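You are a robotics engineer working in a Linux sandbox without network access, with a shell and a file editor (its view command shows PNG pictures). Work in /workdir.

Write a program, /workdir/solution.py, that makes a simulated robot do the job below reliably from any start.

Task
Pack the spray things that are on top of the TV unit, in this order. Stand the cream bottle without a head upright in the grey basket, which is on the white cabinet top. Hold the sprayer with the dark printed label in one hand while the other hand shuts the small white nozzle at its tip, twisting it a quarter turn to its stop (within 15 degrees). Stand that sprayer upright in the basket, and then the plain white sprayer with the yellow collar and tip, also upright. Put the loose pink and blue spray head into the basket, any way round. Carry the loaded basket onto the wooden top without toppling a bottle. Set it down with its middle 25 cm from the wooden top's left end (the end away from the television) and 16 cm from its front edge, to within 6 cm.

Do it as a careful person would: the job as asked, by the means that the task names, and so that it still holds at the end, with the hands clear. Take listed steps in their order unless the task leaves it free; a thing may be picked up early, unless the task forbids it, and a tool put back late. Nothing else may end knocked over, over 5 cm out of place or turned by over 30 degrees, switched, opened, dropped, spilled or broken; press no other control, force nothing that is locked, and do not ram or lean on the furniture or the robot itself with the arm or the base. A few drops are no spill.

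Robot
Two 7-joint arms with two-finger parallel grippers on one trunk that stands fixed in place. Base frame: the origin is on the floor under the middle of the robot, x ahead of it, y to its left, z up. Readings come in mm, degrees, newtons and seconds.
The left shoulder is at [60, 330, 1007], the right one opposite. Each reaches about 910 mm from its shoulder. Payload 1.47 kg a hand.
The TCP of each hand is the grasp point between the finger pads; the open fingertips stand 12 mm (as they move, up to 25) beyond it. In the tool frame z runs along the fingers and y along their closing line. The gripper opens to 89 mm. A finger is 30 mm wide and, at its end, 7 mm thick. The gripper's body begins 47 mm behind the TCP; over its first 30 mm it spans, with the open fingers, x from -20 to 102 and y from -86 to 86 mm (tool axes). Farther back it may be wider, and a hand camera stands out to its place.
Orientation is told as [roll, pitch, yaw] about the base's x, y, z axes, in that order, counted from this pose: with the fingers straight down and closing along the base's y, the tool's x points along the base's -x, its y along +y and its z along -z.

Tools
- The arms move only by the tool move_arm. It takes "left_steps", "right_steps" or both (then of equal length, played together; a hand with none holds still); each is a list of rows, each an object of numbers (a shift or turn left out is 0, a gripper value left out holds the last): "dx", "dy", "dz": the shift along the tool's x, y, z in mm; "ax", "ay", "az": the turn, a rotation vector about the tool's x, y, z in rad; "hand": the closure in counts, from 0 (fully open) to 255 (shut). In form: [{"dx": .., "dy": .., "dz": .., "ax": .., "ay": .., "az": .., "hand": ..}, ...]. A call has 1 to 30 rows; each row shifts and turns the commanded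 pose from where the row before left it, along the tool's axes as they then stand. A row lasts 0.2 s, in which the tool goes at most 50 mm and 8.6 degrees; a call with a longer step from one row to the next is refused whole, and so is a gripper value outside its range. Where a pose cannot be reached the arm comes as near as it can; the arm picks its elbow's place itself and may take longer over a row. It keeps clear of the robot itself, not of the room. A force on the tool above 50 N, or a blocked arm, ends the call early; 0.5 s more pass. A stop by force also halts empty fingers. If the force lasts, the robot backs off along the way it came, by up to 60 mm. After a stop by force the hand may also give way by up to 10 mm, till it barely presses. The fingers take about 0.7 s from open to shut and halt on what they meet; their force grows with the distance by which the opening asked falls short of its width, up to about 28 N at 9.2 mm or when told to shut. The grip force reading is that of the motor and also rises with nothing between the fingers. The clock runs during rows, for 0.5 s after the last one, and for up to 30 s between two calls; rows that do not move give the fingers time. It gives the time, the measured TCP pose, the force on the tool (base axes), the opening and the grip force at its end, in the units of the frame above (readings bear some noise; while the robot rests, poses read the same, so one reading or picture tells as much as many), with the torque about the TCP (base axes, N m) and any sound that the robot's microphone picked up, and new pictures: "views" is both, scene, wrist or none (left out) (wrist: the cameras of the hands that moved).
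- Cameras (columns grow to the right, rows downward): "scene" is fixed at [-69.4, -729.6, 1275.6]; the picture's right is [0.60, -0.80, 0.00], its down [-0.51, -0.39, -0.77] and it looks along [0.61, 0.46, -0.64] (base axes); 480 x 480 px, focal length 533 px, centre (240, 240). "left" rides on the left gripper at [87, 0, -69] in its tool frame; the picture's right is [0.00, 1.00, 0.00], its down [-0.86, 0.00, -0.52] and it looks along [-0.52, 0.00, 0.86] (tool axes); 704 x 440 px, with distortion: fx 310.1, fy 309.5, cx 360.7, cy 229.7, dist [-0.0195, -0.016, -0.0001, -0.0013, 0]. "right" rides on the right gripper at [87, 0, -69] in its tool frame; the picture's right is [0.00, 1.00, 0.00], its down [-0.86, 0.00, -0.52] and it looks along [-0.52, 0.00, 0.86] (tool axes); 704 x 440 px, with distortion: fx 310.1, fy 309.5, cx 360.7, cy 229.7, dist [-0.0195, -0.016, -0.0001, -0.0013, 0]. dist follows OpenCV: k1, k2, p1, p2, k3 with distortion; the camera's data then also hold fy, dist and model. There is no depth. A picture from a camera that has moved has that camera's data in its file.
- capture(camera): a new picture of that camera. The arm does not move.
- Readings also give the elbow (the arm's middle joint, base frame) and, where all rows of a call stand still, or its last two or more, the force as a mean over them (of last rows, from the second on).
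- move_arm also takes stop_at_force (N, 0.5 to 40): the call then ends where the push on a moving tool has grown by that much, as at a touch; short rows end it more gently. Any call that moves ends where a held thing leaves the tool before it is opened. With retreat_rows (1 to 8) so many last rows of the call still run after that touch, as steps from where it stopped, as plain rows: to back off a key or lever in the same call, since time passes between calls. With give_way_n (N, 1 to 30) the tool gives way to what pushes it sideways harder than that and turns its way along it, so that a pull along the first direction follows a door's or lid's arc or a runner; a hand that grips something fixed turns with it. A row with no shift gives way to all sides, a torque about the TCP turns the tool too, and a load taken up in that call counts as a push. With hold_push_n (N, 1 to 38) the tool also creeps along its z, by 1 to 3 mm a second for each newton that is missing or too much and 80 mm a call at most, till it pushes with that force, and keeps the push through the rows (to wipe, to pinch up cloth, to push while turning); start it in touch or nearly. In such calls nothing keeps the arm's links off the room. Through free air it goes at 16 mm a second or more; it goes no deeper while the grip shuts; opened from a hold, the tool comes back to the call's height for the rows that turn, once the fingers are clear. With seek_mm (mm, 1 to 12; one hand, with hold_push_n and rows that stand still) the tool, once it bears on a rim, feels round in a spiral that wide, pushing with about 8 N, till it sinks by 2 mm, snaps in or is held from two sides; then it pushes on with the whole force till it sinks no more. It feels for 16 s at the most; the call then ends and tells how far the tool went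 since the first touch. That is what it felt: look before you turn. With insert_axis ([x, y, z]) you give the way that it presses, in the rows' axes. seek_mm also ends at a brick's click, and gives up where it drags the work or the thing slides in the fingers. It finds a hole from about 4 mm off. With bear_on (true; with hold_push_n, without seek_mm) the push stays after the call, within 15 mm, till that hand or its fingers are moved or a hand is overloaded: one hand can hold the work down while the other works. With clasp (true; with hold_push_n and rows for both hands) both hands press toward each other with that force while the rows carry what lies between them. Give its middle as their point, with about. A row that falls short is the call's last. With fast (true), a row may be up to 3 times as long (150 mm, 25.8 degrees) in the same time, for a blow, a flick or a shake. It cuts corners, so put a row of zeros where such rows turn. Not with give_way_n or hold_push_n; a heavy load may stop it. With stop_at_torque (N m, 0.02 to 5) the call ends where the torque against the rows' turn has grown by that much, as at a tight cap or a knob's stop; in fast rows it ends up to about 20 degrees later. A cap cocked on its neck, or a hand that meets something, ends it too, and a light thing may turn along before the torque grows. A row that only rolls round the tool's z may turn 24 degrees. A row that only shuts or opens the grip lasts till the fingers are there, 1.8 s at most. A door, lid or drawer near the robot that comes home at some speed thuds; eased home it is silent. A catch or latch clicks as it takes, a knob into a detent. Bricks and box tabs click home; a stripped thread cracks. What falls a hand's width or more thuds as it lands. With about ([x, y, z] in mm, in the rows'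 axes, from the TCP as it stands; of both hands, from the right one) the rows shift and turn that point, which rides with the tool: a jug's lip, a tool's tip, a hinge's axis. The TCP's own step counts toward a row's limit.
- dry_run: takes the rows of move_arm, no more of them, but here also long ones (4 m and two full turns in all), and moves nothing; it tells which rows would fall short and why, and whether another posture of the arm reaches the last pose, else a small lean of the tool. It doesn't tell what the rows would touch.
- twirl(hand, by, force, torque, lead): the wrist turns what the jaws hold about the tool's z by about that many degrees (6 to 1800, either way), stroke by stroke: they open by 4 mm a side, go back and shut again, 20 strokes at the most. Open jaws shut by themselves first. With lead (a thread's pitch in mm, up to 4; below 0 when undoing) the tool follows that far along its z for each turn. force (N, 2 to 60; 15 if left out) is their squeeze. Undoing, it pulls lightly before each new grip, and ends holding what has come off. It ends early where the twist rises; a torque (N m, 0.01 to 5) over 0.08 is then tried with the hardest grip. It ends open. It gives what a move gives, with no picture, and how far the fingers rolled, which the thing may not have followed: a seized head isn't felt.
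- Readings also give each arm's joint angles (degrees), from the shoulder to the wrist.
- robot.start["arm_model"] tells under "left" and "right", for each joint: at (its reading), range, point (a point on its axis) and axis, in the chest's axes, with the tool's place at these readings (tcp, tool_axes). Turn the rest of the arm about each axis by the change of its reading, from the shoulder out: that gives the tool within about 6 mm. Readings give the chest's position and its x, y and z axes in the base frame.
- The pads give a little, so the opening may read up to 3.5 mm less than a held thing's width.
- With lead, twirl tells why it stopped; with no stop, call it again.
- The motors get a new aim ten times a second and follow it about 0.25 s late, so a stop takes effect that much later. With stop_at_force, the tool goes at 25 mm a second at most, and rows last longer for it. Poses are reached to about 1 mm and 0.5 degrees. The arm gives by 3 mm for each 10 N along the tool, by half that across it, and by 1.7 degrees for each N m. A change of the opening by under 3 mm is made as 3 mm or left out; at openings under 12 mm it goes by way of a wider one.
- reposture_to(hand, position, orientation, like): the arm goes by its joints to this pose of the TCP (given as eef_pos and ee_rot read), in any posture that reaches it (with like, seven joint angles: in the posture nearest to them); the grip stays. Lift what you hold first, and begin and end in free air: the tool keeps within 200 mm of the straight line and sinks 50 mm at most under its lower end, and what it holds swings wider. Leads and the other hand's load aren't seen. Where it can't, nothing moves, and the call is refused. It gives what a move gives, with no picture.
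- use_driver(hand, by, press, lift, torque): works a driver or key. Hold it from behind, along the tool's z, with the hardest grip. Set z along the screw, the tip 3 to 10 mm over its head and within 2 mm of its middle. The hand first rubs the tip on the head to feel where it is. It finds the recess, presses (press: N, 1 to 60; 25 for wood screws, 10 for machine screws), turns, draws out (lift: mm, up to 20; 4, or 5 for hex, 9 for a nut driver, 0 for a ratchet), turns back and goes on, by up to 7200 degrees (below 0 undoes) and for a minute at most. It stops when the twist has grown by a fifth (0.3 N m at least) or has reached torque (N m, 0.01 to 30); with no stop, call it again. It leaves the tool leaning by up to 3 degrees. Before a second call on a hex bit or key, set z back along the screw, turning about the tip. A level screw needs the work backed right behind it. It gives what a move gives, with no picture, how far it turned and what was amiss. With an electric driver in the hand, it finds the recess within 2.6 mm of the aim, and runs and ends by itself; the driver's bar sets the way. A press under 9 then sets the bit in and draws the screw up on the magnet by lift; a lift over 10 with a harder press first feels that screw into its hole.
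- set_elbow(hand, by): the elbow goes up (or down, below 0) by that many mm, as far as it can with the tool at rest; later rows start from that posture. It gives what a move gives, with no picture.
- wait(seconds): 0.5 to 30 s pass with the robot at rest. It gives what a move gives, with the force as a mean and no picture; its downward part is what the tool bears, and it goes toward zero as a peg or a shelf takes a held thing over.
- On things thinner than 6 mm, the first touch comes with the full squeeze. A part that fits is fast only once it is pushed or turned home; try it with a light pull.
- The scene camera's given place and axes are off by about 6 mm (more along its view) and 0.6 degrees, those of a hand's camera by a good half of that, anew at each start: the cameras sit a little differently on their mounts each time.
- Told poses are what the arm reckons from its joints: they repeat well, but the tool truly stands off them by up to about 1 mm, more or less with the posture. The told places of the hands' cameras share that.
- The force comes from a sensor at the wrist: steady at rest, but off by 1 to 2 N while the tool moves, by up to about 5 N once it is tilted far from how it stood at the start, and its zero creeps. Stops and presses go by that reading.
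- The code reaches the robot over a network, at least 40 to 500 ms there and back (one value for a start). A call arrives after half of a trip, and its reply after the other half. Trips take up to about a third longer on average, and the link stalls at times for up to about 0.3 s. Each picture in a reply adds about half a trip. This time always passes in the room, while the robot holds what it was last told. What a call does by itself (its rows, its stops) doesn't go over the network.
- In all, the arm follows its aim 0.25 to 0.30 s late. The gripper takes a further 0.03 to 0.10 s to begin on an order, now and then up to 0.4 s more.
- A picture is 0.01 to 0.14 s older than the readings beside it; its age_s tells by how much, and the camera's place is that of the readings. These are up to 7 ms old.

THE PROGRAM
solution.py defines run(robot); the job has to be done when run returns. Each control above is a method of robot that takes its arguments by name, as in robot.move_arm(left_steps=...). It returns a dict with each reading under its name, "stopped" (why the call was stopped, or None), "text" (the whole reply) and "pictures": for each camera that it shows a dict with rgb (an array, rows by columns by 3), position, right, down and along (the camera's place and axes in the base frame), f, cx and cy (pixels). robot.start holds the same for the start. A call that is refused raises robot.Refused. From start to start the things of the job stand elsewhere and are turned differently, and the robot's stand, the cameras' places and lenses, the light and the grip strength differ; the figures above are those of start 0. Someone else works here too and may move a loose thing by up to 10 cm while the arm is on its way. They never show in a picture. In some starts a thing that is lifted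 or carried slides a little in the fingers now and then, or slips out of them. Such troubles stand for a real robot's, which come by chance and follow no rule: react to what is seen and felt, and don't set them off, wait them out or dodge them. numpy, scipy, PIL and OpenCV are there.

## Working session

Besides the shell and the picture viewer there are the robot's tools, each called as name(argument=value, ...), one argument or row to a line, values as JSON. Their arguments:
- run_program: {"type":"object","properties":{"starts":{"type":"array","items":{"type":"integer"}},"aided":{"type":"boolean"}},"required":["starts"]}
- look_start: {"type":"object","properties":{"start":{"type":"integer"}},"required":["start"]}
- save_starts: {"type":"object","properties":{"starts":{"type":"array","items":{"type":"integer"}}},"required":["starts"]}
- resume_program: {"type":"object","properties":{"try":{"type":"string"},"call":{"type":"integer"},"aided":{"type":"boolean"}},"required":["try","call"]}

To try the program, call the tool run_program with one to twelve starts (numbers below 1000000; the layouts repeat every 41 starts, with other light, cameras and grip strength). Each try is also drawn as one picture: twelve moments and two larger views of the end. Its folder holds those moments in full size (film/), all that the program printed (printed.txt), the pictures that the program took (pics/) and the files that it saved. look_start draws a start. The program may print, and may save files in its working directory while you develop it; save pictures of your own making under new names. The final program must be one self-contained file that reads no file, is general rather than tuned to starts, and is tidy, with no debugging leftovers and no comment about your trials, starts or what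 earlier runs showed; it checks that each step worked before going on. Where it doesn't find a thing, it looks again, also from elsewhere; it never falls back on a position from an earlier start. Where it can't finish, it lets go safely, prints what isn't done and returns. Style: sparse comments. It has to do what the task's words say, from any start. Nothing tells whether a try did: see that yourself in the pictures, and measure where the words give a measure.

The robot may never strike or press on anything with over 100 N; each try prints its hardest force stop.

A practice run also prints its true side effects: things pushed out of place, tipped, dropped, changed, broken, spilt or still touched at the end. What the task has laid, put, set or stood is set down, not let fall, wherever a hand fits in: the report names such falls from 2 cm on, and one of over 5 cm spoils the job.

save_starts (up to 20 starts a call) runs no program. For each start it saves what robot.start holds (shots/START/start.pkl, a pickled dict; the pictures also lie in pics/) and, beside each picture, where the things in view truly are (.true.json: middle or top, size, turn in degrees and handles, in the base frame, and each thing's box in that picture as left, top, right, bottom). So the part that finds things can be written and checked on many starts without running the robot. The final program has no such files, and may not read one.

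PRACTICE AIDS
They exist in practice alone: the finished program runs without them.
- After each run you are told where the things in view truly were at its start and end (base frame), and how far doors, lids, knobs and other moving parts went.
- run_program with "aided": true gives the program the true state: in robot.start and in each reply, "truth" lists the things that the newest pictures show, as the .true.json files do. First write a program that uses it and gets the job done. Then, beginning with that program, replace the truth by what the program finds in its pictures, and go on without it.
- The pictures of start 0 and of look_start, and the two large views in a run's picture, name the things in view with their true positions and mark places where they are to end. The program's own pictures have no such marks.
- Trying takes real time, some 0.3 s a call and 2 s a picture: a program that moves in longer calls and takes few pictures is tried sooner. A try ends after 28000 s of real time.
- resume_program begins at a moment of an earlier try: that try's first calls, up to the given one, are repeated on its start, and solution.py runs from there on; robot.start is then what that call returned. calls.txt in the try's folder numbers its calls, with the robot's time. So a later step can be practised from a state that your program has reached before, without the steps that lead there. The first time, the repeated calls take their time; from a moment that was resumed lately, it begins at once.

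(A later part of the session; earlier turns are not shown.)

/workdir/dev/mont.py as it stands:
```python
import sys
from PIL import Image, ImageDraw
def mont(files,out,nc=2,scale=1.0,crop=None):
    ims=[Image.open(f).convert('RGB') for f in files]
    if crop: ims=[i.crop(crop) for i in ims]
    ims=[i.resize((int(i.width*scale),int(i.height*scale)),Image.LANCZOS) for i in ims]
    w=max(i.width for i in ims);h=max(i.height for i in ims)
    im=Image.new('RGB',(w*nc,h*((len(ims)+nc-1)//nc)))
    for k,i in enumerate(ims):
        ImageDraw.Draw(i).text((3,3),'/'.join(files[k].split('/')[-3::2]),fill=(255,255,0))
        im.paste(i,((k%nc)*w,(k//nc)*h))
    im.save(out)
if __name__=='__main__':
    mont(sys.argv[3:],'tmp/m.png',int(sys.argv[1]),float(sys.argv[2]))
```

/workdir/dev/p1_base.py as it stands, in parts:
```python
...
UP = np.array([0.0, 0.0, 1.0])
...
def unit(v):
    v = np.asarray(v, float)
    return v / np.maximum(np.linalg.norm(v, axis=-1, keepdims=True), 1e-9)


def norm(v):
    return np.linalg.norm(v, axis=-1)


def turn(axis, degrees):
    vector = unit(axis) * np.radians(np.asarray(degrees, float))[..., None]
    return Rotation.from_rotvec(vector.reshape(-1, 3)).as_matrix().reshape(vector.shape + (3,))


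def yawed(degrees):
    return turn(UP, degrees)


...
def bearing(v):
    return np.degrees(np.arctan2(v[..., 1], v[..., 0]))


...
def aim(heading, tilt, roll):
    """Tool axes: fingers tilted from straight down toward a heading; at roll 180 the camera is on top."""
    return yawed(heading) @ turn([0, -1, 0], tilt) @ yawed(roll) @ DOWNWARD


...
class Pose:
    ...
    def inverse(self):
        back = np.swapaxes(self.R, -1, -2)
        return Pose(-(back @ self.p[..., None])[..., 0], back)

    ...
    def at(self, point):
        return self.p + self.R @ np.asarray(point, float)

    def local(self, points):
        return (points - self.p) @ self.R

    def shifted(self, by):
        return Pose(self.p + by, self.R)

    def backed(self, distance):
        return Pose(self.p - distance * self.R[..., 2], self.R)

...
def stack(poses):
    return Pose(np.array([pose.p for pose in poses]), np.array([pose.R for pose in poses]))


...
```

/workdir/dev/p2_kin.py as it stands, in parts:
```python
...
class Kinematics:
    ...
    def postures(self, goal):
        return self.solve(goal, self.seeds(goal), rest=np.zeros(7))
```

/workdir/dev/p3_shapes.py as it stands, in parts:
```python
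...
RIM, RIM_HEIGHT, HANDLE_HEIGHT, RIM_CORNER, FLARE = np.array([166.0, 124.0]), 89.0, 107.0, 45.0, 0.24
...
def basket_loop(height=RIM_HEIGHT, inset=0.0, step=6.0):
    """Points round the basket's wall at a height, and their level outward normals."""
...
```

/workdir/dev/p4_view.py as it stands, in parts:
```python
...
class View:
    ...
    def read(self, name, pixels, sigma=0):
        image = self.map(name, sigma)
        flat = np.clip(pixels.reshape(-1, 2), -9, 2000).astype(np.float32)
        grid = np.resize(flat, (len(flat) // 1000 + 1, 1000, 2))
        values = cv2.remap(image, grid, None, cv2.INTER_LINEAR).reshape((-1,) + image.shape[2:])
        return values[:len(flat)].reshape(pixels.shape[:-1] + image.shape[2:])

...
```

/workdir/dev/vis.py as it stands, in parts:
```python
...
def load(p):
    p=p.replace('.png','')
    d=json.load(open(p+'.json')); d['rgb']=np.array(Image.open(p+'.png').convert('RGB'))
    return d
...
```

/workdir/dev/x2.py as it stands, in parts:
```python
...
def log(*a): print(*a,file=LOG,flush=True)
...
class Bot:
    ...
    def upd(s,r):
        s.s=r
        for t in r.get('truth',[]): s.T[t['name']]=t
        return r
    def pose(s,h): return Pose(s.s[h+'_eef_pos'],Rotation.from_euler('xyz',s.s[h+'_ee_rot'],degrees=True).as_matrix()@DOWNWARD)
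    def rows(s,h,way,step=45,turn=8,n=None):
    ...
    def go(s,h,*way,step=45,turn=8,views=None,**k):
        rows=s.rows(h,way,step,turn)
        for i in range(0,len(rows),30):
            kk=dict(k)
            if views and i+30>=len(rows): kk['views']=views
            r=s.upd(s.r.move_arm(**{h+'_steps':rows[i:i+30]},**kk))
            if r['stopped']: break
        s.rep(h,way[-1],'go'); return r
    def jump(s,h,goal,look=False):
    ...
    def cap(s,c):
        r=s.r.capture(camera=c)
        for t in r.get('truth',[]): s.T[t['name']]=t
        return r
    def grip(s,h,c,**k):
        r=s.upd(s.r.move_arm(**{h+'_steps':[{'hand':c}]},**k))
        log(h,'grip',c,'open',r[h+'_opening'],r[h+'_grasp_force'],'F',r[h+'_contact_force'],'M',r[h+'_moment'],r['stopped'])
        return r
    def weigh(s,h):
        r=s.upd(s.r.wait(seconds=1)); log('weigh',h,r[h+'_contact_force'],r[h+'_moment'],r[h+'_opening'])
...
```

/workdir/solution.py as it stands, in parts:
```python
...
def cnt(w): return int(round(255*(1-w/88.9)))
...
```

```bash
cd /workdir; p=runs/006_start1/pics; python3 dev/mont.py 3 0.75 $p/002_right.png $p/005_right.png $p/019_right.png $p/021_right.png $p/030_left.png $p/034_left.png $p/035_left.png $p/065_right.png $p/082_right.png $p/086_left.png $p/089_left.png $p/091_left.png; cat runs/006_start1/calls.txt | head -20; python3 -c "
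import json;d=json.load(open('shots/1/pics/000_left.true.json'))
for t in d['things']: print(t)"
```

```text
1 3.6 s reposture_to
2 3.8 s capture
3 6.1 s reposture_to
4 6.2 s capture
5 8.1 s move_arm
6 9.4 s move_arm
7 11.1 s move_arm
8 12.8 s wait
9 15.2 s reposture_to
10 17.5 s move_arm
11 19.5 s move_arm
12 20.6 s move_arm
13 22.4 s move_arm
14 23.7 s move_arm
15 23.9 s capture
16 26.6 s reposture_to
17 26.8 s capture
18 29.4 s move_arm
19 30.7 s move_arm
20 33.1 s move_arm
{'name': 'spray bottle', 'centre': [500.0, -117.0, 519.0], 'size': [91.0, 91.0, 155.0], 'yaw': -90.0, 'tilt': 0, 'foot_top_z': [442.0, 597.0], 'box': [74, -1, 211, 99]}
{'name': 'grey basket', 'top': [488.0, 143.0, 423.0], 'size': [276.0, 192.0], 'yaw': 173.0}
{'name': 'garden sprayer', 'centre': [500.0, -267.0, 519.0], 'size': [91.0, 91.0, 155.0], 'yaw': -90.0, 'tilt': 0, 'foot_top_z': [442.0, 597.0], 'box': [-32, 5, 103, 110]}
{'name': 'triggerless white spray head nozzle', 'centre': [500.0, -218.0, 645.0], 'handles': [[500.0, -218.0, 645.0]], 'moves': 'turns', 'axis': [0.0, 0.93, 0.37], 'pivot': [500.0, -224.0, 643.0], 'now': 90.0, 'shut_open': [0.0, 90.0], 'box': [-48, 65, -29, 93]}
{'name': 'triggerless sprayer', 'centre': [500.0, -437.0, 519.0], 'size': [91.0, 91.0, 155.0], 'yaw': -90.0, 'tilt': 0, 'foot_top_z': [442.0, 597.0], 'box': [-55, 28, 4, 118]}
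{'name': 'pink and blue spray head', 'centre': [684.0, 40.0, 513.0], 'size': [75.0, 33.0, 189.0], 'yaw': 92.0, 'tilt': 174, 'foot_top_z': [415.0, 611.0], 'box': [283, 173, 333, 240]}
{'name': 'basket', 'centre': [488.0, 143.0, 473.0], 'size': [333.0, 248.0, 107.0], 'yaw': 173.0, 'tilt': 0, 'foot_top_z': [420.0, 527.0], 'handles': [[652.0, 123.0, 520.0], [324.0, 164.0, 520.0]], 'box': [265, -76, 546, 190]}
{'name': 'wooden tv unit top', 'top': [560.0, -340.0, 442.0], 'size': [540.0, 280.0], 'yaw': -90.0}
{'name': 'ceiling light switch', 'centre': [703.0, 82.0, 625.0], 'moves': 'turns', 'axis': [0.0, -1.0, 0.0], 'pivot': [706.0, 82.0, 626.0], 'now': 6.0, 'shut_open': [-6.0, 6.0], 'box': [314, 253, 344, 278]}
{'name': 'wall lights switch', 'centre': [703.0, 51.0, 625.0], 'moves': 'turns', 'axis': [0.0, -1.0, 0.0], 'pivot': [706.0, 51.0, 626.0], 'now': 6.0, 'shut_open': [-6.0, 6.0], 'box': [284, 253, 318, 278]}
{'name': 'tv light switch', 'centre': [703.0, 20.0, 625.0], 'moves': 'turns', 'axis': [0.0, -1.0, 0.0], 'pivot': [706.0, 20.0, 626.0], 'now': 6.0, 'shut_open': [-6.0, 6.0], 'box': [254, 253, 291, 278]}
{'name': 'triggerless yellow-tipped spray head nozzle', 'centre': [500.0, -388.0, 645.0], 'handles': [[500.0, -388.0, 645.0]], 'moves': 'turns', 'axis': [0.0, 0.93, 0.37], 'pivot': [500.0, -394.0, 643.0], 'now': 90.0, 'shut_open': [0.0, 90.0]}
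{'name': 'triggerless white spray head', 'centre': [500.0, -263.0, 550.0], 'size': [82.0, 33.0, 199.0], 'yaw': -90.0, 'tilt': 0, 'foot_top_z': [450.0, 649.0], 'box': [-51, 35, 69, 101]}
{'name': 'triggerless yellow-tipped spray head', 'centre': [500.0, -433.0, 550.0], 'size': [82.0, 33.0, 199.0], 'yaw': -90.0, 'tilt': 0, 'foot_top_z': [450.0, 649.0]}
{'name': 'pink and blue spray head trigger', 'centre': [685.0, 11.0, 463.0], 'handles': [[686.0, 3.0, 477.0]], 'moves': 'turns', 'axis': [-1.0, -0.04, 0.0], 'pivot': [685.0, 11.0, 438.0], 'now': -0.0, 'shut_open': [0.0, 20.0], 'box': [276, 180, 303, 203]}
{'name': 'pink and blue spray head nozzle', 'centre': [686.0, -11.0, 436.0], 'handles': [[686.0, -12.0, 436.0]], 'moves': 'turns', 'axis': [0.04, -0.99, 0.1], 'pivot': [686.0, -5.0, 435.0], 'now': 90.0, 'shut_open': [0.0, 90.0], 'box': [275, 178, 284, 188]}
```

View /workdir/tmp/m.png

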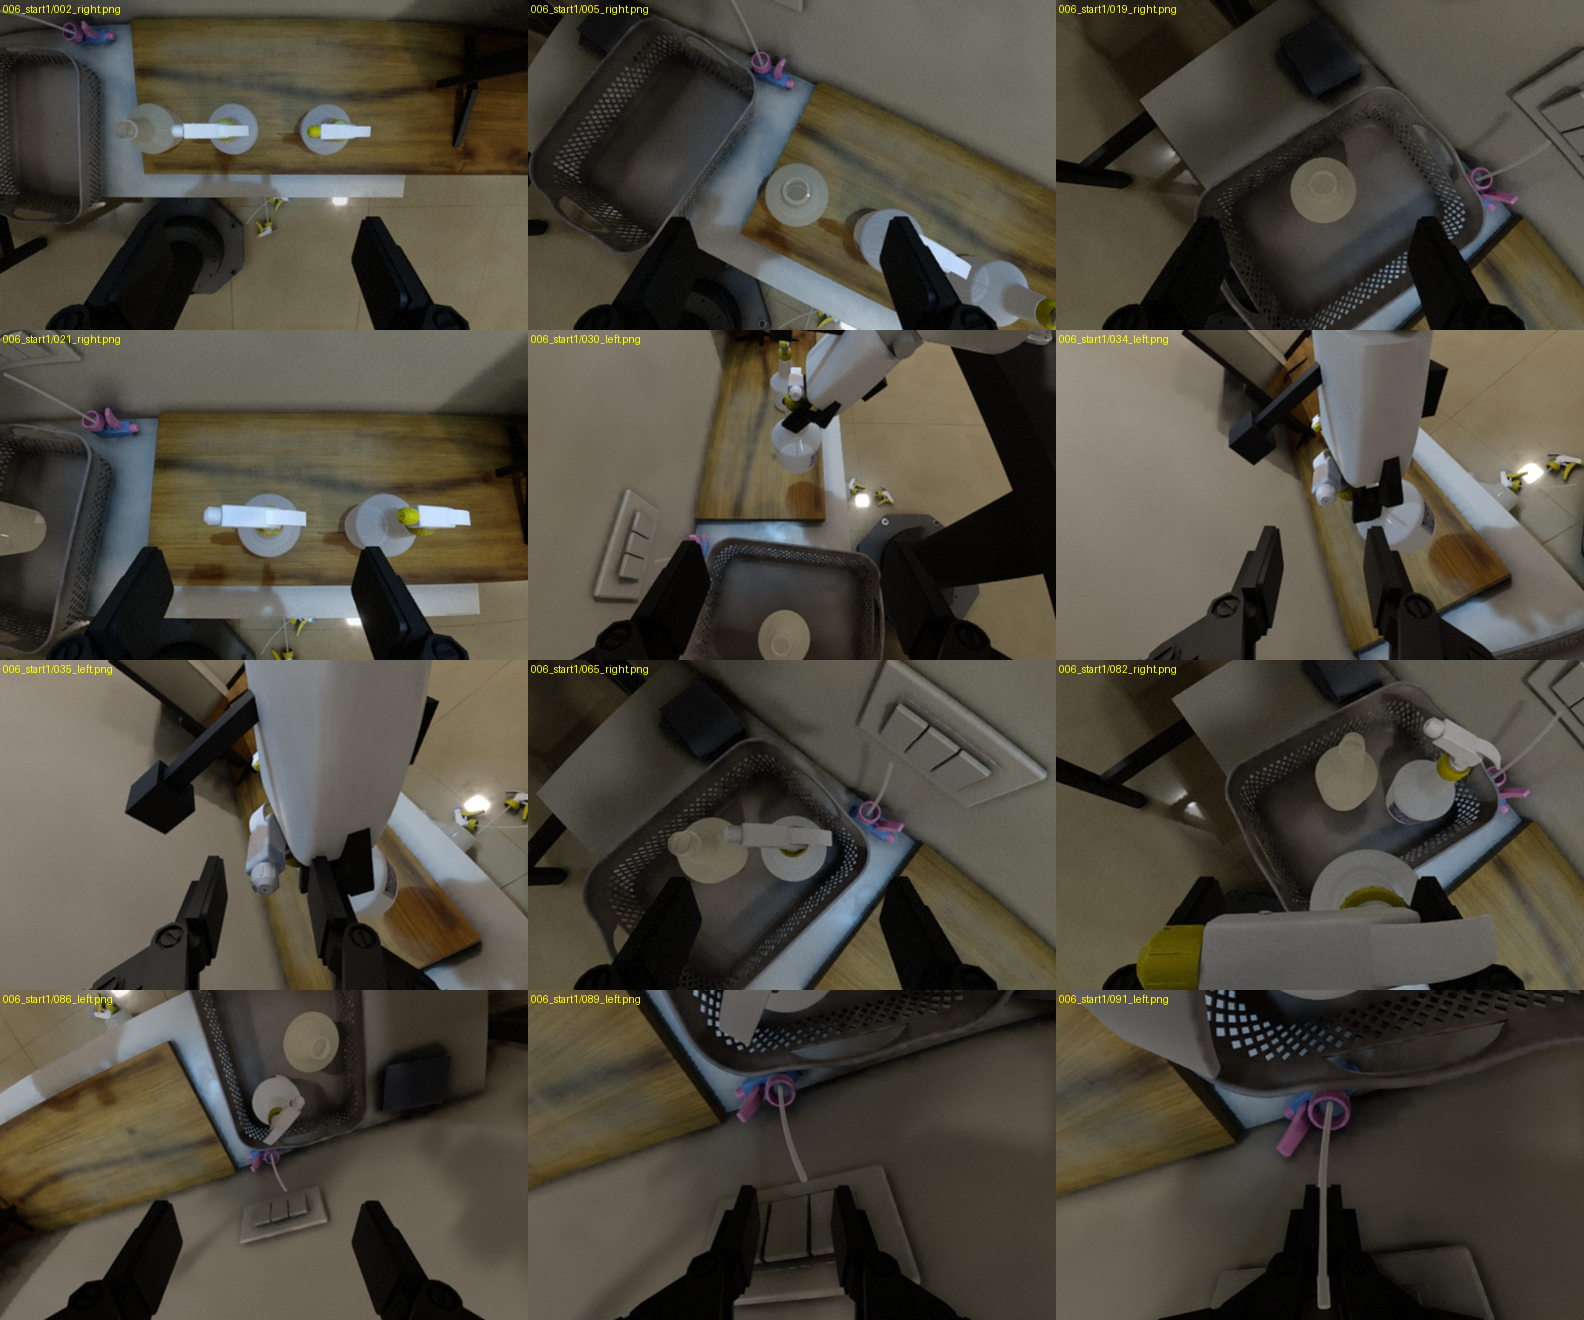

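```bash
cd /workdir; cat > dev/e5.py <<'EOF'
def tt(b,name):
    t=b.T[name]; log('   TRUTH',name,t['centre'],'yaw',t.get('yaw'),'tilt',t.get('tilt'),t.get('foot_top_z'))
def rimgrip(B,x,y,depth,flip,lean=0):
    pts,n=basket_loop(step=2); i=np.argmin(norm(pts[:,:2]-[x,y])); p=pts[i]-4*n[i]; n=n[i]
    z=unit(-UP-FLARE*n); yv=unit(n-z*(n@z))*flip
    R=np.c_[np.cross(yv,z),yv,z]@turn([0,1,0],lean)
    return B@Pose(p+z*(depth-24),R)
def best(b,h,gs):
    q,ok=b.K[h].postures(stack(gs)); c=np.abs(q[:,6])+1000*~ok
    return gs[int(np.argmin(c))]
def run(robot):
    b=Bot(robot)
    b.jump('left',Pose([430,250,800],aim(-15,25,180)),True)
    b.jump('right',Pose([450,-330,850],aim(0,25,180)),True)
    B=Pose(b.T['basket']['centre'],yawed(b.T['basket']['yaw'])); B.p[2]=420
    slots=sorted([B.at(s) for s in [(-85,40,3),(0,-40,3),(85,40,3)]],key=lambda p:-norm(p-b.K['right'].shoulder))
    for k,name in enumerate(['spray bottle','garden sprayer','triggerless sprayer']):
        c=np.array(b.T[name]['centre']); c[2]=442
        hd=bearing(c-b.K['right'].shoulder) if k==0 else 90
        g=Pose(c+[0,0,135],aim(hd,40,180)).backed(4) if k==0 else Pose(c+[0,0,192],aim(hd,30,180))
        b.grip('right',cnt(60))
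        b.jump('right',g.backed(90),True); tt(b,name)
        b.go('right',g)
        b.grip('right',255)
        b.go('right',g.shifted([0,0,100]),views='wrist'); tt(b,name)
        hold=g.inverse@Pose(c,np.eye(3))
        if k==1:
            P=Pose([470,-120,545],yawed(0))
            b.jump('right',P@hold.inverse,True); tt(b,name)
            n=b.T['triggerless white spray head nozzle']; log(n,P.at([0,48,203]))
            ax=unit(n['axis']); R=aim(bearing(-ax),np.degrees(np.arccos(ax[2])),180)
            t=Pose(n['centre'],R).backed(19)
            b.grip('left',cnt(34))
            b.jump('left',Pose([470,120,850],aim(-90,55,180)))
            b.jump('left',t.backed(60),True)
            b.go('left',t,step=15,views='both'); b.cap('right')
            b.grip('left',255); b.weigh('left')
            r=b.upd(robot.move_arm(left_steps=[{'az':np.radians(10)}]*11,stop_at_torque=0.08,views='both'))
            log('Mz',round(float(np.array(r['left_moment'])@R[:,2]),3),r['left_joint angles'],r['left_contact_force'],r['left_opening'],r['right_opening'],b.T['triggerless white spray head nozzle']['now'],r['stopped'])
            b.grip('left',cnt(34))
            b.go('left',b.pose('left').backed(80)); b.cap('right'); tt(b,name)
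            b.jump('left',Pose([400,330,850],aim(-20,20,180)))
        s=slots[k]; hd2=bearing(s-b.K['right'].shoulder)
        pl=Pose(s,yawed(hd2-hd))@hold.inverse
        b.jump('right',pl.shifted([0,0,130]))
        b.go('right',pl.shifted([0,0,12]))
        b.go('right',pl.shifted([0,0,-12]),step=3,stop_at_force=3)
        b.grip('right',cnt(55))
        b.go('right',pl.backed(70),pl.backed(70).shifted([0,0,60]),views='wrist'); tt(b,name); log(s)
    b.jump('right',Pose([450,-330,850],aim(0,20,180)))
    front=B.local(np.array([B.p[0]-200,B.p[1],420]))
    g=best(b,'left',[rimgrip(B,*front[:2],50,f) for f in (1,-1)])
    b.grip('left',cnt(26))
    b.jump('left',g.backed(150),True); b.go('left',g.backed(60)); b.go('left',g,stop_at_force=6); b.weigh('left')
    b.grip('left',255); b.weigh('left'); tt(b,'basket')
    for z in (10,25,45):
        b.go('left',g.shifted([0,0,z]),step=8,views='wrist'); b.weigh('left'); tt(b,'basket')
    b.cap('scene')
    b.go('left',g,step=8); b.grip('left',cnt(26)); b.go('left',g.backed(170),views='wrist'); tt(b,'basket')
    b.jump('left',Pose([430,250,850],aim(-15,25,180)))
    G={}
    for h,y in (('left',300),('right',-300)):
        side=B.local(np.array([B.p[0],B.p[1]+y,420]))
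        G[h]=best(b,h,[rimgrip(B,*side[:2],35,f) for f in (1,-1)])
        b.grip(h,cnt(26))
        b.jump(h,G[h].backed(170),True); b.go(h,G[h].backed(70)); b.go(h,G[h],stop_at_force=6); b.weigh(h)
    b.upd(robot.move_arm(left_steps=[{'hand':255}],right_steps=[{'hand':255}])); b.weigh('left'); b.weigh('right')
    for d in ([0,0,15],[0,0,35],[-20,-60,35],[-20,-60,0]):
        r=b.upd(robot.move_arm(**{h+'_steps':b.rows(h,[G[h].shifted(d)],n=5) for h in G},views='wrist')); log(d,r['stopped'])
        b.weigh('left'); b.weigh('right'); tt(b,'basket')
EOF
cat dev/p1_base.py dev/p2_kin.py dev/p3_shapes.py > solution.py; python3 - <<'EOF'
s=open('/workdir/dev/p4_view.py').read()
open('/workdir/solution.py','a').write(s+open('/workdir/dev/x2.py').read()+open('/workdir/dev/e5.py').read())
EOF
python3 -c "import solution"; rm -f log.txt
```

```text
(no output)
```

run_program(
  starts=[4,18],
  aided=true,
)

```text
start 4: the program crashed; ended at 8 s after 4 calls; force stops 0; side effects: none; picture: runs/007_start4/film.png
truly, at the start (base frame, mm): spray bottle middle [471.0, -172.0, 519.0], turned 93.0 degrees; grey basket top [485.0, 117.0, 423.0], turned 90.0 degrees; garden sprayer middle [448.0, -320.0, 519.0], turned -90.0 degrees; triggerless white spray head nozzle middle [448.0, -271.0, 645.0], turned to 90.0 degrees (shut 0.0, open 90.0); triggerless sprayer middle [448.0, -490.0, 519.0], turned -90.0 degrees; pink and blue spray head middle [686.0, -18.0, 513.0], turned -69.0 degrees; basket middle [485.0, 117.0, 473.0], turned 90.0 degrees; wooden tv unit top top [560.0, -340.0, 442.0], turned -90.0 degrees; wall lights switch middle [703.0, 52.0, 625.0], turned to 6.0 degrees (shut -6.0, open 6.0); ceiling light switch middle [703.0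, 83.0, 625.0], turned to 6.0 degrees (shut -6.0, open 6.0); tv light switch middle [703.0, 21.0, 625.0], turned to 6.0 degrees (shut -6.0, open 6.0); triggerless yellow-tipped spray head nozzle middle [448.0, -441.0, 645.0], turned to 90.0 degrees (shut 0.0, open 90.0); triggerless yellow-tipped spray head middle [448.0, -486.0, 550.0], turned -90.0 degrees; triggerless white spray head middle [448.0, -316.0, 550.0], turned -90.0 degrees; pink and blue spray head trigger middle [676.0, 10.0, 463.0], turned to -0.0 degrees (shut 0.0, open 20.0); pink and blue spray head nozzle middle [667.0, 31.0, 436.0], turned to 90.0 degrees (shut 0.0, open 90.0)
truly, at the end (base frame, mm): spray bottle middle [471.0, -172.0, 519.0], turned 93.0 degrees; grey basket top [485.0, 117.0, 423.0], turned 90.0 degrees; garden sprayer middle [448.0, -320.0, 519.0], turned -90.0 degrees; triggerless white spray head nozzle middle [448.0, -271.0, 645.0], turned to 90.0 degrees (shut 0.0, open 90.0); triggerless sprayer middle [448.0, -490.0, 519.0], turned -90.0 degrees; pink and blue spray head middle [686.0, -18.0, 513.0], turned -69.0 degrees; basket middle [485.0, 117.0, 473.0], turned 90.0 degrees; wooden tv unit top top [560.0, -340.0, 442.0], turned -90.0 degrees; triggerless yellow-tipped spray head nozzle middle [448.0, -441.0, 645.0], turned to 90.0 degrees (shut 0.0, open 90.0); triggerless white spray head middle [448.0, -316.0, 550.0], turned -90.0 degrees; triggerless yellow-tipped spray head middle [448.0, -486.0, 550.0], turned -90.0 degrees; ceiling light switch middle [703.0, 83.0, 625.0], turned to 6.0 degrees (shut -6.0, open 6.0); wall lights switch middle [703.0, 52.0, 625.0], turned to 6.0 degrees (shut -6.0, open 6.0); tv light switch middle [703.0, 21.0, 625.0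], turned to 6.0 degrees (shut -6.0, open 6.0); cleaning cloth middle [640.0, 373.0, 431.0], its own corners [[608.0, 445.0, 423.0], [601.0, 435.0, 428.0], [583.0, 433.0, 427.0], [606.0, 444.0, 440.0]], 29% lying open
truly, parts that move: triggerless white spray head nozzle turns from 0 (shut) to 90 (open) degrees: 90 at the start, 90 to 90 on the way, 90 at the end; wall lights switch turns from -6 (shut) to 6 (open) degrees: 6 at the start, 6 to 6 on the way, 6 at the end; ceiling light switch turns from -6 (shut) to 6 (open) degrees: 6 at the start, 6 to 6 on the way, 6 at the end; tv light switch turns from -6 (shut) to 6 (open) degrees: 6 at the start, 6 to 6 on the way, 6 at the end; triggerless yellow-tipped spray head nozzle turns from 0 (shut) to 90 (open) degrees: 90 at the start, 90 to 90 on the way, 90 at the end; pink and blue spray head trigger turns from 0 (shut) to 20 (open) degrees: -0 at the start, -0 to -0 on the way, -0 at the end; pink and blue spray head nozzle turns from 0 (shut) to 90 (open) degrees: 90 at the start, 90 to 90 on the way, 90 at the end
Traceback (most recent call last):
  File "solution.py", line 501, in run
    b.grip('right',cnt(60))
                   ^^^
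NameError: name 'cnt' is not defined. Did you mean: 'int'?

start 18: the program crashed; ended at 8 s after 4 calls; force stops 0; side effects: none; picture: runs/007_start18/film.png
truly, at the start (base frame, mm): spray bottle middle [589.0, -112.0, 519.0], turned -3.0 degrees; grey basket top [540.0, 113.0, 423.0], turned -174.0 degrees; garden sprayer middle [550.0, -279.0, 519.0], turned -90.0 degrees; triggerless white spray head nozzle middle [550.0, -231.0, 645.0], turned to 90.0 degrees (shut 0.0, open 90.0); triggerless sprayer middle [550.0, -449.0, 519.0], turned -90.0 degrees; pink and blue spray head middle [718.0, 23.0, 513.0], turned 67.0 degrees; basket middle [540.0, 113.0, 473.0], turned -174.0 degrees; wooden tv unit top top [610.0, -340.0, 442.0], turned -90.0 degrees; wall lights switch middle [753.0, 51.0, 625.0], turned to 6.0 degrees (shut -6.0, open 6.0); tv light switch middle [753.0, 20.0, 625.0], turned to 6.0 degrees (shut -6.0, open 6.0); ceiling light switch middle [753.0, 82.0, 625.0], turned to 6.0 degrees (shut -6.0, open 6.0); triggerless white spray head middle [550.0, -275.0, 550.0], turned -90.0 degrees; triggerless yellow-tipped spray head nozzle middle [550.0, -401.0, 645.0], turned to 90.0 degrees (shut 0.0, open 90.0); pink and blue spray head trigger middle [706.0, -4.0, 463.0], turned to -0.0 degrees (shut 0.0, open 20.0); triggerless yellow-tipped spray head middle [550.0, -445.0, 550.0], turned -90.0 degrees; pink and blue spray head nozzle middle [697.0, -24.0, 436.0], turned to 90.0 degrees (shut 0.0, open 90.0)
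truly, at the end (base frame, mm): spray bottle middle [589.0, -112.0, 519.0], turned -3.0 degrees; grey basket top [540.0, 113.0, 423.0], turned -174.0 degrees; garden sprayer middle [550.0, -279.0, 519.0], turned -90.0 degrees; triggerless white spray head nozzle middle [550.0, -231.0, 645.0], turned to 90.0 degrees (shut 0.0, open 90.0); triggerless sprayer middle [550.0, -449.0, 519.0], turned -90.0 degrees; pink and blue spray head middle [718.0, 23.0, 513.0], turned 67.0 degrees; basket middle [540.0, 113.0, 473.0], turned -174.0 degrees; wooden tv unit top top [610.0, -340.0, 442.0], turned -90.0 degrees; triggerless yellow-tipped spray head nozzle middle [550.0, -401.0, 645.0], turned to 90.0 degrees (shut 0.0, open 90.0); triggerless white spray head middle [550.0, -275.0, 550.0], turned -90.0 degrees; triggerless yellow-tipped spray head middle [550.0, -445.0, 550.0], turned -90.0 degrees; ceiling light switch middle [753.0, 82.0, 625.0], turned to 6.0 degrees (shut -6.0, open 6.0); wall lights switch middle [753.0, 51.0, 625.0], turned to 6.0 degrees (shut -6.0, open 6.0); tv light switch middle [753.0, 20.0, 625.0], turned to 6.0 degrees (shut -6.0, open 6.0)
truly, parts that move: triggerless white spray head nozzle turns from 0 (shut) to 90 (open) degrees: 90 at the start, 90 to 90 on the way, 90 at the end; wall lights switch turns from -6 (shut) to 6 (open) degrees: 6 at the start, 6 to 6 on the way, 6 at the end; tv light switch turns from -6 (shut) to 6 (open) degrees: 6 at the start, 6 to 6 on the way, 6 at the end; ceiling light switch turns from -6 (shut) to 6 (open) degrees: 6 at the start, 6 to 6 on the way, 6 at the end; triggerless yellow-tipped spray head nozzle turns from 0 (shut) to 90 (open) degrees: 90 at the start, 90 to 90 on the way, 90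 at the end; pink and blue spray head trigger turns from 0 (shut) to 20 (open) degrees: -0 at the start, -0 to -0 on the way, -0 at the end; pink and blue spray head nozzle turns from 0 (shut) to 90 (open) degrees: 90 at the start, 90 to 90 on the way, 90 at the end
Traceback (most recent call last):
  File "solution.py", line 501, in run
    b.grip('right',cnt(60))
                   ^^^
NameError: name 'cnt' is not defined. Did you mean: 'int'?
```

```bash
cd /workdir; ls runs
```

```text
003_start0
004_start0
005_start15
006_start1
007_start18
007_start4
```

```bash
cd /workdir; cat > dev/lint.py <<'EOF'
import sys,ast,builtins,symtable,re,collections
f=sys.argv[1] if len(sys.argv)>1 else 'solution.py'
src=open(f).read(); top=symtable.symtable(src,f,'exec')
defined={s.get_name() for s in top.get_symbols() if s.is_assigned() or s.is_imported() or s.is_namespace()}|set(dir(builtins))
def walk(t):
    for s in t.get_symbols():
        if s.is_referenced() and (s.is_global() or t is top) and s.get_name() not in defined: print('UNDEFINED',s.get_name(),'in',t.get_name(),t.get_lineno())
    for c in t.get_children(): walk(c)
walk(top)
if '-u' in sys.argv:
    tree=ast.parse(src); words=collections.Counter(re.findall(r'[A-Za-z_]\w*',src))
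    for n in ast.walk(tree):
        if isinstance(n,(ast.FunctionDef,ast.ClassDef)) and words[n.name]<2 and not n.name.startswith('_') and n.name!='run': print('unused',n.name)
    for s in top.get_symbols():
        if s.is_assigned() or s.is_imported():
            if words[s.get_name()]<2 and s.get_name()!='run': print('unused',s.get_name())
    attrs={n.attr for n in ast.walk(tree) if isinstance(n,ast.Attribute) and isinstance(n.value,ast.Name) and n.value.id=='self' and isinstance(n.ctx,ast.Load)}
    have={n.attr for n in ast.walk(tree) if isinstance(n,ast.Attribute) and isinstance(n.ctx,ast.Store)}|{n.name for n in ast.walk(tree) if isinstance(n,ast.FunctionDef)}|{n.target.id for n in ast.walk(tree) if isinstance(n,ast.AnnAssign)}|{t.id for n in ast.walk(tree) if isinstance(n,ast.Assign) for t in n.targets if isinstance(t,ast.Name)}
    print('no such attribute:',attrs-have)
    print('long lines:',[i+1 for i,l in enumerate(src.split('\n')) if len(l)>120])
EOF
cat >> dev/x2.py <<'EOF'
def cnt(w): return int(round(255*(1-w/88.9)))
EOF
cat dev/p1_base.py dev/p2_kin.py dev/p3_shapes.py dev/p4_view.py dev/x2.py dev/e5.py > solution.py; python3 dev/lint.py
```

```text
(no output)
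```

run_program(
  starts=[4,18],
  aided=true,
)

```text
start 4: the program ran to its end; ended at 158 s after 99 calls; force stops 0; side effects: basket grey is still touched; picture: runs/008_start4/film.png
truly, at the start (base frame, mm): spray bottle middle [471.0, -172.0, 519.0], turned 93.0 degrees; grey basket top [485.0, 117.0, 423.0], turned 90.0 degrees; garden sprayer middle [448.0, -320.0, 519.0], turned -90.0 degrees; triggerless white spray head nozzle middle [448.0, -271.0, 645.0], turned to 90.0 degrees (shut 0.0, open 90.0); triggerless sprayer middle [448.0, -490.0, 519.0], turned -90.0 degrees; pink and blue spray head middle [686.0, -18.0, 513.0], turned -69.0 degrees; basket middle [485.0, 117.0, 473.0], turned 90.0 degrees; wooden tv unit top top [560.0, -340.0, 442.0], turned -90.0 degrees; wall lights switch middle [703.0, 52.0, 625.0], turned to 6.0 degrees (shut -6.0, open 6.0); ceiling light switch middle [703.0, 83.0, 625.0], turned to 6.0 degrees (shut -6.0, open 6.0); tv light switch middle [703.0, 21.0, 625.0], turned to 6.0 degrees (shut -6.0, open 6.0); triggerless yellow-tipped spray head nozzle middle [448.0, -441.0, 645.0], turned to 90.0 degrees (shut 0.0, open 90.0); triggerless yellow-tipped spray head middle [448.0, -486.0, 550.0], turned -90.0 degrees; triggerless white spray head middle [448.0, -316.0, 550.0], turned -90.0 degrees; pink and blue spray head trigger middle [676.0, 10.0, 463.0], turned to -0.0 degrees (shut 0.0, open 20.0); pink and blue spray head nozzle middle [667.0, 31.0, 436.0], turned to 90.0 degrees (shut 0.0, open 90.0)
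truly, at the end (base frame, mm): spray bottle middle [428.0, 148.0, 514.0], turned 127.0 degrees; grey basket top [470.0, 60.0, 440.0], turned 90.0 degrees; garden sprayer middle [531.0, 67.0, 481.0], turned -3.0 degrees; triggerless white spray head nozzle middle [485.0, 188.0, 446.0], turned to 9.0 degrees (shut 0.0, open 90.0); triggerless sprayer middle [429.0, -22.0, 521.0], turned -137.0 degrees; pink and blue spray head middle [686.0, -18.0, 513.0], turned -69.0 degrees; basket middle [470.0, 62.0, 491.0], turned 90.0 degrees; triggerless white spray head middle [528.0, 96.0, 472.0], turned -3.0 degrees; triggerless yellow-tipped spray head middle [432.0, -19.0, 551.0], turned -137.0 degrees; pink and blue spray head trigger middle [676.0, 10.0, 463.0], turned to -0.0 degrees (shut 0.0, open 20.0); cleaning cloth middle [640.0, 373.0, 431.0], its own corners [[608.0, 445.0, 423.0], [601.0, 435.0, 428.0], [583.0, 433.0, 427.0], [606.0, 444.0, 440.0]], 29% lying open; left white drawer middle [460.0, 238.0, 225.0], slid to 0.0 (shut 0.0, open 260.0); tv light switch middle [703.0, 21.0, 625.0], turned to 6.0 degrees (shut -6.0, open 6.0); wall lights switch middle [703.0, 52.0, 625.0], turned to 6.0 degrees (shut -6.0, open 6.0); ceiling light switch middle [703.0, 83.0, 625.0], turned to 6.0 degrees (shut -6.0, open 6.0)
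truly, parts that move: triggerless white spray head nozzle turns from 0 (shut) to 90 (open) degrees: 90 at the start, 8.9 to 90 on the way, 9 at the end; wall lights switch turns from -6 (shut) to 6 (open) degrees: 6 at the start, 6 to 6 on the way, 6 at the end; ceiling light switch turns from -6 (shut) to 6 (open) degrees: 6 at the start, 6 to 6 on the way, 6 at the end; tv light switch turns from -6 (shut) to 6 (open) degrees: 6 at the start, 6 to 6 on the way, 6 at the end; triggerless yellow-tipped spray head nozzle turns from 0 (shut) to 90 (open) degrees: 90 at the start, 90 to 90 on the way, 90 at the end; pink and blue spray head trigger turns from 0 (shut) to 20 (open) degrees: -0 at the start, -0 to -0 on the way, -0 at the end; pink and blue spray head nozzle turns from 0 (shut) to 90 (open) degrees: 90 at the start, 90 to 90 on the way, 90 at the end; left white drawer slides from 0 (shut) to 260 (open) mm: 0 at the start, 0 to 0 on the way, 0 at the end

start 18: the program ran to its end; ended at 162 s after 99 calls; force stops 0; side effects: basket grey is still touched; picture: runs/008_start18/film.png
truly, at the start (base frame, mm): spray bottle middle [589.0, -112.0, 519.0], turned -3.0 degrees; grey basket top [540.0, 113.0, 423.0], turned -174.0 degrees; garden sprayer middle [550.0, -279.0, 519.0], turned -90.0 degrees; triggerless white spray head nozzle middle [550.0, -231.0, 645.0], turned to 90.0 degrees (shut 0.0, open 90.0); triggerless sprayer middle [550.0, -449.0, 519.0], turned -90.0 degrees; pink and blue spray head middle [718.0, 23.0, 513.0], turned 67.0 degrees; basket middle [540.0, 113.0, 473.0], turned -174.0 degrees; wooden tv unit top top [610.0, -340.0, 442.0], turned -90.0 degrees; wall lights switch middle [753.0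, 51.0, 625.0], turned to 6.0 degrees (shut -6.0, open 6.0); tv light switch middle [753.0, 20.0, 625.0], turned to 6.0 degrees (shut -6.0, open 6.0); ceiling light switch middle [753.0, 82.0, 625.0], turned to 6.0 degrees (shut -6.0, open 6.0); triggerless white spray head middle [550.0, -275.0, 550.0], turned -90.0 degrees; triggerless yellow-tipped spray head nozzle middle [550.0, -401.0, 645.0], turned to 90.0 degrees (shut 0.0, open 90.0); pink and blue spray head trigger middle [706.0, -4.0, 463.0], turned to -0.0 degrees (shut 0.0, open 20.0); triggerless yellow-tipped spray head middle [550.0, -445.0, 550.0], turned -90.0 degrees; pink and blue spray head nozzle middle [697.0, -24.0, 436.0], turned to 90.0 degrees (shut 0.0, open 90.0)
truly, at the end (base frame, mm): spray bottle middle [618.0, 26.0, 501.0], turned 7.0 degrees; grey basket top [526.0, 57.0, 423.0], turned -175.0 degrees; garden sprayer middle [528.0, 94.0, 501.0], turned -137.0 degrees; triggerless sprayer middle [450.0, 8.0, 501.0], turned -138.0 degrees; basket middle [526.0, 56.0, 474.0], turned -175.0 degrees; wooden tv unit top top [610.0, -340.0, 442.0], turned -90.0 degrees; triggerless white spray head middle [530.0, 96.0, 531.0], turned -137.0 degrees; triggerless yellow-tipped spray head middle [453.0, 11.0, 531.0], turned -138.0 degrees; triggerless yellow-tipped spray head nozzle middle [486.0, 40.0, 626.0], turned to 90.0 degrees (shut 0.0, open 90.0); cleaning cloth middle [690.0, 373.0, 431.0], its own corners [[659.0, 445.0, 423.0], [651.0, 435.0, 428.0], [633.0, 433.0, 427.0], [656.0, 444.0, 440.0]], 29% lying open; wall lights switch middle [753.0, 51.0, 625.0], turned to 6.0 degrees (shut -6.0, open 6.0); left white drawer middle [510.0, 238.0, 225.0], slid to 0.0 (shut 0.0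, open 260.0); tv light switch middle [753.0, 20.0, 625.0], turned to 6.0 degrees (shut -6.0, open 6.0); right white drawer middle [510.0, -349.0, 225.0], slid to 0.0 (shut 0.0, open 260.0)
truly, parts that move: triggerless white spray head nozzle turns from 0 (shut) to 90 (open) degrees: 90 at the start, 7.1 to 90 on the way, 7.1 at the end; wall lights switch turns from -6 (shut) to 6 (open) degrees: 6 at the start, 6 to 6 on the way, 6 at the end; tv light switch turns from -6 (shut) to 6 (open) degrees: 6 at the start, 6 to 6 on the way, 6 at the end; ceiling light switch turns from -6 (shut) to 6 (open) degrees: 6 at the start, 6 to 6 on the way, 6 at the end; triggerless yellow-tipped spray head nozzle turns from 0 (shut) to 90 (open) degrees: 90 at the start, 90 to 90 on the way, 90 at the end; pink and blue spray head trigger turns from 0 (shut) to 20 (open) degrees: -0 at the start, -0 to -0 on the way, -0 at the end; pink and blue spray head nozzle turns from 0 (shut) to 90 (open) degrees: 90 at the start, 90 to 90 on the way, 90 at the end; left white drawer slides from 0 (shut) to 260 (open) mm: 0 at the start, 0 to 0 on the way, 0 at the end
```

```bash
cd /workdir; cut -c1-230 runs/008_start4/log.txt | grep -v '^jump\|wanted' | sed 's/ q \[[^]]*\]//'
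```

```text
right grip 83 open 60.0 0.0 F [-0.3, -0.3, 0.1] M [0.04, -0.05, 0.01] None
   TRUTH spray bottle [471.0, -172.0, 519.0] yaw 93.0 tilt 0 [442.0, 597.0]
go right t 12.6 at [ 468.8 -172.4  580.2] err [0.6 0.5] F [-0.3, -0.4, -0.3] M [0.05, -0.05, 0.02] o 60.0 
right grip 255 open 37.6 28.2 F [-0.4, -0.4, -0.1] M [0.04, -0.04, 0.01] None
go right t 15.6 at [ 468.3 -172.9  679.2] err [0.9 0.2] F [-0.4, -0.6, -0.5] M [0.08, -0.07, 0.03] o 37.6 
   TRUTH spray bottle [470.0, -171.0, 618.0] yaw 93.0 tilt 1 [540.0, 697.0]
go right t 18.7 at [444.  200.1 573. ] err [0.5 0.5] F [-0.4, -0.5, -1.1] M [0.11, -0.08, -0.01] o 37.6 
go right t 20.6 at [443.9 199.2 561.2] err [12.2  0.4] F [-0.3, -0.1, -0.3] M [0.12, -0.05, -0.02] o 37.6 stopped in row 6 (right hand): the force on the tool changed by as much as was a
right grip 97 open 55.6 0.1 F [-0.3, -0.4, -0.5] M [0.08, -0.06, -0.01] None
go right t 23.1 at [416.3 163.8 674.6] err [0.9 0.3] F [-0.6, -0.5, -0.8] M [0.12, -0.09, -0.02] o 55.6 
   TRUTH spray bottle [444.0, 203.0, 500.0] yaw 126.0 tilt 0 [423.0, 578.0]
[445. 202. 423.]
right grip 83 open 60.4 0.1 F [-0.2, -0.5, -0.8] M [0.11, -0.06, 0.0] None
   TRUTH garden sprayer [448.0, -320.0, 519.0] yaw -90.0 tilt 0 [442.0, 597.0]
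go right t 29.0 at [ 447.7 -318.9  633.6] err [1.2 0.3] F [-0.3, -0.4, -0.9] M [0.11, -0.03, -0.02] o 60.4 
right grip 255 open 21.2 28.1 F [-0.2, -0.4, -0.9] M [0.12, -0.03, -0.02] None
go right t 31.5 at [ 447.4 -320.6  733.5] err [1.  0.2] F [-0.2, -0.3, -1.4] M [0.12, -0.03, -0.03] o 21.2 
   TRUTH garden sprayer [448.0, -322.0, 619.0] yaw -90.0 tilt 0 [542.0, 697.0]
   TRUTH garden sprayer [471.0, -121.0, 623.0] yaw -90.0 tilt 0 [545.0, 700.0]
{'name': 'triggerless white spray head nozzle', 'centre': [471.0, -71.0, 748.0], 'handles': [[471.0, -71.0, 748.0]], 'moves': 'turns', 'axis': [0.0, 0.93, 0.36], 'pivot': [471.0, -77.0, 746.0], 'now': 90.0, 'shut_open': [0.0, 90.0
left grip 157 open 34.0 0.0 F [-0.2, 0.0, -0.3] M [0.01, -0.04, 0.03] None
go left t 42.9 at [470.5 -53.5 753.8] err [1.2 0.2] F [-0.3, -0.2, -0.5] M [-0.05, -0.03, 0.09] o 34.0 
left grip 255 open 14.8 27.9 F [0.0, -0.5, 1.2] M [-0.11, 0.0, 0.01] None
weigh left [0.1, -0.4, 1.8] [-0.12, 0.0, 0.0] 14.8
Mz -0.027 [-44.6, 98.4, 62.8, 122.6, -55.2, 6.8, -154.1] [-0.3, -0.2, -0.3] 14.8 21.2 8.9 stopped in row 11 (left hand): the torque grew by the amount asked; the commanded pose is now the measured one
left grip 157 open 34.4 0.0 F [-0.1, -0.4, -0.4] M [-0.04, -0.02, 0.06] None
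go left t 51.6 at [469.5  21.8 783.8] err [0.4 0.1] F [0.0, -0.2, -0.6] M [-0.08, -0.01, 0.04] o 34.4 
   TRUTH garden sprayer [471.0, -122.0, 623.0] yaw -90.0 tilt 1 [544.0, 701.0]
go right t 59.9 at [525.1 117.1 627.9] err [0.9 0.2] F [-0.3, -0.5, -1.0] M [0.1, -0.08, 0.0] o 21.2 
go right t 62.6 at [525.2 117.7 605.3] err [2.4 0.1] F [-0.1, -0.4, -0.1] M [0.03, -0.08, 0.01] o 21.2 stopped in row 9 (right hand): the force on the tool changed by as much as was aske
right grip 97 open 54.8 0.0 F [-0.3, -0.5, -0.5] M [0.1, -0.07, 0.01] None
go right t 65.5 at [499.9  92.1 736.4] err [1.  0.2] F [-0.2, -0.5, -0.5] M [0.09, -0.06, 0.01] o 54.8 
   TRUTH garden sprayer [547.0, 123.0, 464.0] yaw -3.0 tilt 106 [394.0, 535.0]
[525. 117. 423.]
right grip 83 open 60.0 0.0 F [-0.3, -0.5, -0.7] M [0.09, -0.07, 0.01] None
   TRUTH triggerless sprayer [448.0, -490.0, 519.0] yaw -90.0 tilt 0 [442.0, 597.0]
go right t 71.7 at [ 448.  -489.3  634.2] err [0.7 0.1] F [-0.3, -0.2, -1.2] M [0.11, -0.05, -0.02] o 60.0 
right grip 255 open 21.2 27.8 F [-0.2, -0.3, -0.9] M [0.11, -0.09, -0.03] None
go right t 74.2 at [ 448.1 -489.9  734.4] err [0.4 0.1] F [-0.3, -0.3, -1.4] M [0.1, -0.04, -0.02] o 21.2 
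   TRUTH triggerless sprayer [448.0, -491.0, 620.0] yaw -90.0 tilt 0 [542.0, 698.0]
go right t 79.5 at [445.6  32.5 626.4] err [1.  0.6] F [-0.4, -0.4, -1.1] M [0.08, -0.07, 0.0] o 21.2 
go right t 81.2 at [445.   31.7 615.4] err [12.4  0.4] F [-0.3, -0.5, -0.2] M [0.05, -0.07, 0.01] o 21.2 stopped in row 6 (right hand): the force on the tool changed by as much as was a
right grip 97 open 55.2 0.1 F [-0.2, -0.5, -0.4] M [0.09, -0.05, 0.02] None
go right t 83.9 at [419.8   9.  736.1] err [1.1 0.5] F [-0.3, -0.4, -0.6] M [0.08, -0.07, 0.0] o 55.2 
   TRUTH triggerless sprayer [443.0, 33.0, 500.0] yaw -137.0 tilt 0 [423.0, 578.0]
[445.  32. 423.]
left grip 180 open 26.4 0.1 F [0.1, 0.1, -0.4] M [-0.03, 0.0, 0.01] None
go left t 90.4 at [356.8 117.5 541.6] err [0.7 0.3] F [0.3, -0.1, 0.0] M [0.02, 0.04, 0.01] o 26.4 
go left t 93.4 at [370.4 117.1 483.2] err [0.9 0.2] F [0.0, 0.0, -0.4] M [0.01, 0.0, 0.01] o 26.4 
weigh left [0.1, 0.0, -0.5] [0.0, 0.0, 0.01] 26.4
left grip 255 open 3.2 25.6 F [-0.3, -0.2, -0.3] M [0.0, 0.04, -0.04] None
weigh left [-0.2, -0.1, -0.3] [0.04, 0.04, -0.01] 3.2
   TRUTH basket [487.0, 119.0, 474.0] yaw 90.0 tilt 0 [420.0, 528.0]
go left t 99.0 at [370.4 115.6 494.4] err [1.7 0.3] F [-0.1, 0.0, -3.6] M [-0.01, 0.34, 0.0] o 3.2 
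weigh left [0.0, 0.1, -3.5] [-0.01, 0.36, 0.0] 3.2
   TRUTH basket [486.0, 118.0, 483.0] yaw 90.0 tilt 1 [427.0, 538.0]
go left t 101.7 at [371.3 117.9 509.4] err [1.2 0.2] F [-0.1, -0.1, -3.7] M [0.02, 0.35, 0.01] o 3.2 
weigh left [-0.1, 0.0, -3.6] [0.01, 0.34, 0.01] 3.2
   TRUTH basket [487.0, 120.0, 498.0] yaw 90.0 tilt 1 [443.0, 554.0]
go left t 104.6 at [371.  117.7 528.4] err [0.8 0.2] F [0.1, 0.4, -3.6] M [-0.05, 0.37, -0.01] o 3.2 
weigh left [0.0, 0.4, -3.6] [-0.05, 0.35, -0.01] 3.2
   TRUTH basket [487.0, 119.0, 517.0] yaw 90.0 tilt 1 [462.0, 573.0]
go left t 108.4 at [370.3 116.1 484.3] err [1.3 0.3] F [0.1, 0.2, -2.7] M [0.02, 0.29, 0.0] o 3.2 
left grip 180 open 26.0 0.0 F [0.0, 0.1, -0.5] M [-0.01, -0.03, 0.01] None
go left t 111.7 at [332.4 115.9 649.9] err [1.7 0.5] F [-0.2, 0.2, -0.4] M [-0.02, -0.05, 0.01] o 26.0 
   TRUTH basket [487.0, 118.0, 473.0] yaw 90.0 tilt 0 [420.0, 527.0]
left grip 180 open 26.0 0.1 F [-0.1, 0.0, -0.5] M [0.0, -0.04, 0.01] None
go left t 118.4 at [485.1 292.8 566.3] err [0.1 0.4] F [0.3, 0.1, -0.7] M [-0.04, 0.06, 0.01] o 26.0 
go left t 121.9 at [484.2 276.3 499.3] err [1.3 0.2] F [0.0, 0.3, -0.4] M [-0.06, 0.0, 0.01] o 26.0 
weigh left [-0.1, 0.2, -0.4] [-0.04, -0.01, 0.01] 26.0
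right grip 180 open 26.0 0.1 F [-0.3, -0.3, -0.1] M [0.05, -0.06, 0.02] None
go right t 128.0 at [484.9 -58.7 566.7] err [0.4 0.2] F [-0.2, -0.1, -0.6] M [0.04, -0.02, -0.01] o 26.0 
go right t 131.5 at [484.7 -42.  497.9] err [0.7 0.2] F [-0.4, -0.2, -0.7] M [0.06, -0.06, -0.01] o 26.0 
weigh right [-0.3, -0.1, -0.5] [0.05, -0.05, -0.01] 26.0
weigh left [-0.3, 4.0, -0.6] [-0.05, -0.01, -0.09] 3.2
weigh right [-0.5, -3.7, -0.5] [-0.2, -0.15, 0.01] 3.6
[0, 0, 15] None
weigh left [0.2, 7.0, -1.3] [-0.02, 0.2, -0.1] 3.2
weigh right [-0.2, -6.8, -3.2] [-0.27, -0.19, 0.14] 3.6
   TRUTH basket [487.0, 119.0, 492.0] yaw 90.0 tilt 1 [434.0, 550.0]
[0, 0, 35] None
weigh left [0.4, 9.8, -1.0] [0.08, 0.34, -0.08] 3.2
weigh right [-0.6, -9.8, -3.6] [-0.47, -0.35, 0.13] 4.0
   TRUTH basket [487.0, 118.0, 512.0] yaw 90.0 tilt 2 [454.0, 570.0]
[-20, -60, 35] None
weigh left [0.5, 13.7, -1.1] [0.12, 0.19, -0.12] 3.2
weigh right [-0.9, -13.1, -3.3] [-0.53, -0.25, 0.24] 4.0
   TRUTH basket [466.0, 59.0, 512.0] yaw 90.0 tilt 2 [454.0, 570.0]
[-20, -60, 0] None
weigh left [-1.2, 21.2, 4.5] [-0.28, -0.3, 0.0] 4.0
weigh right [-3.5, -17.1, 21.7] [-0.48, 0.0, -0.01] 3.6
   TRUTH basket [470.0, 62.0, 491.0] yaw 90.0 tilt 2 [430.0, 551.0]
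```

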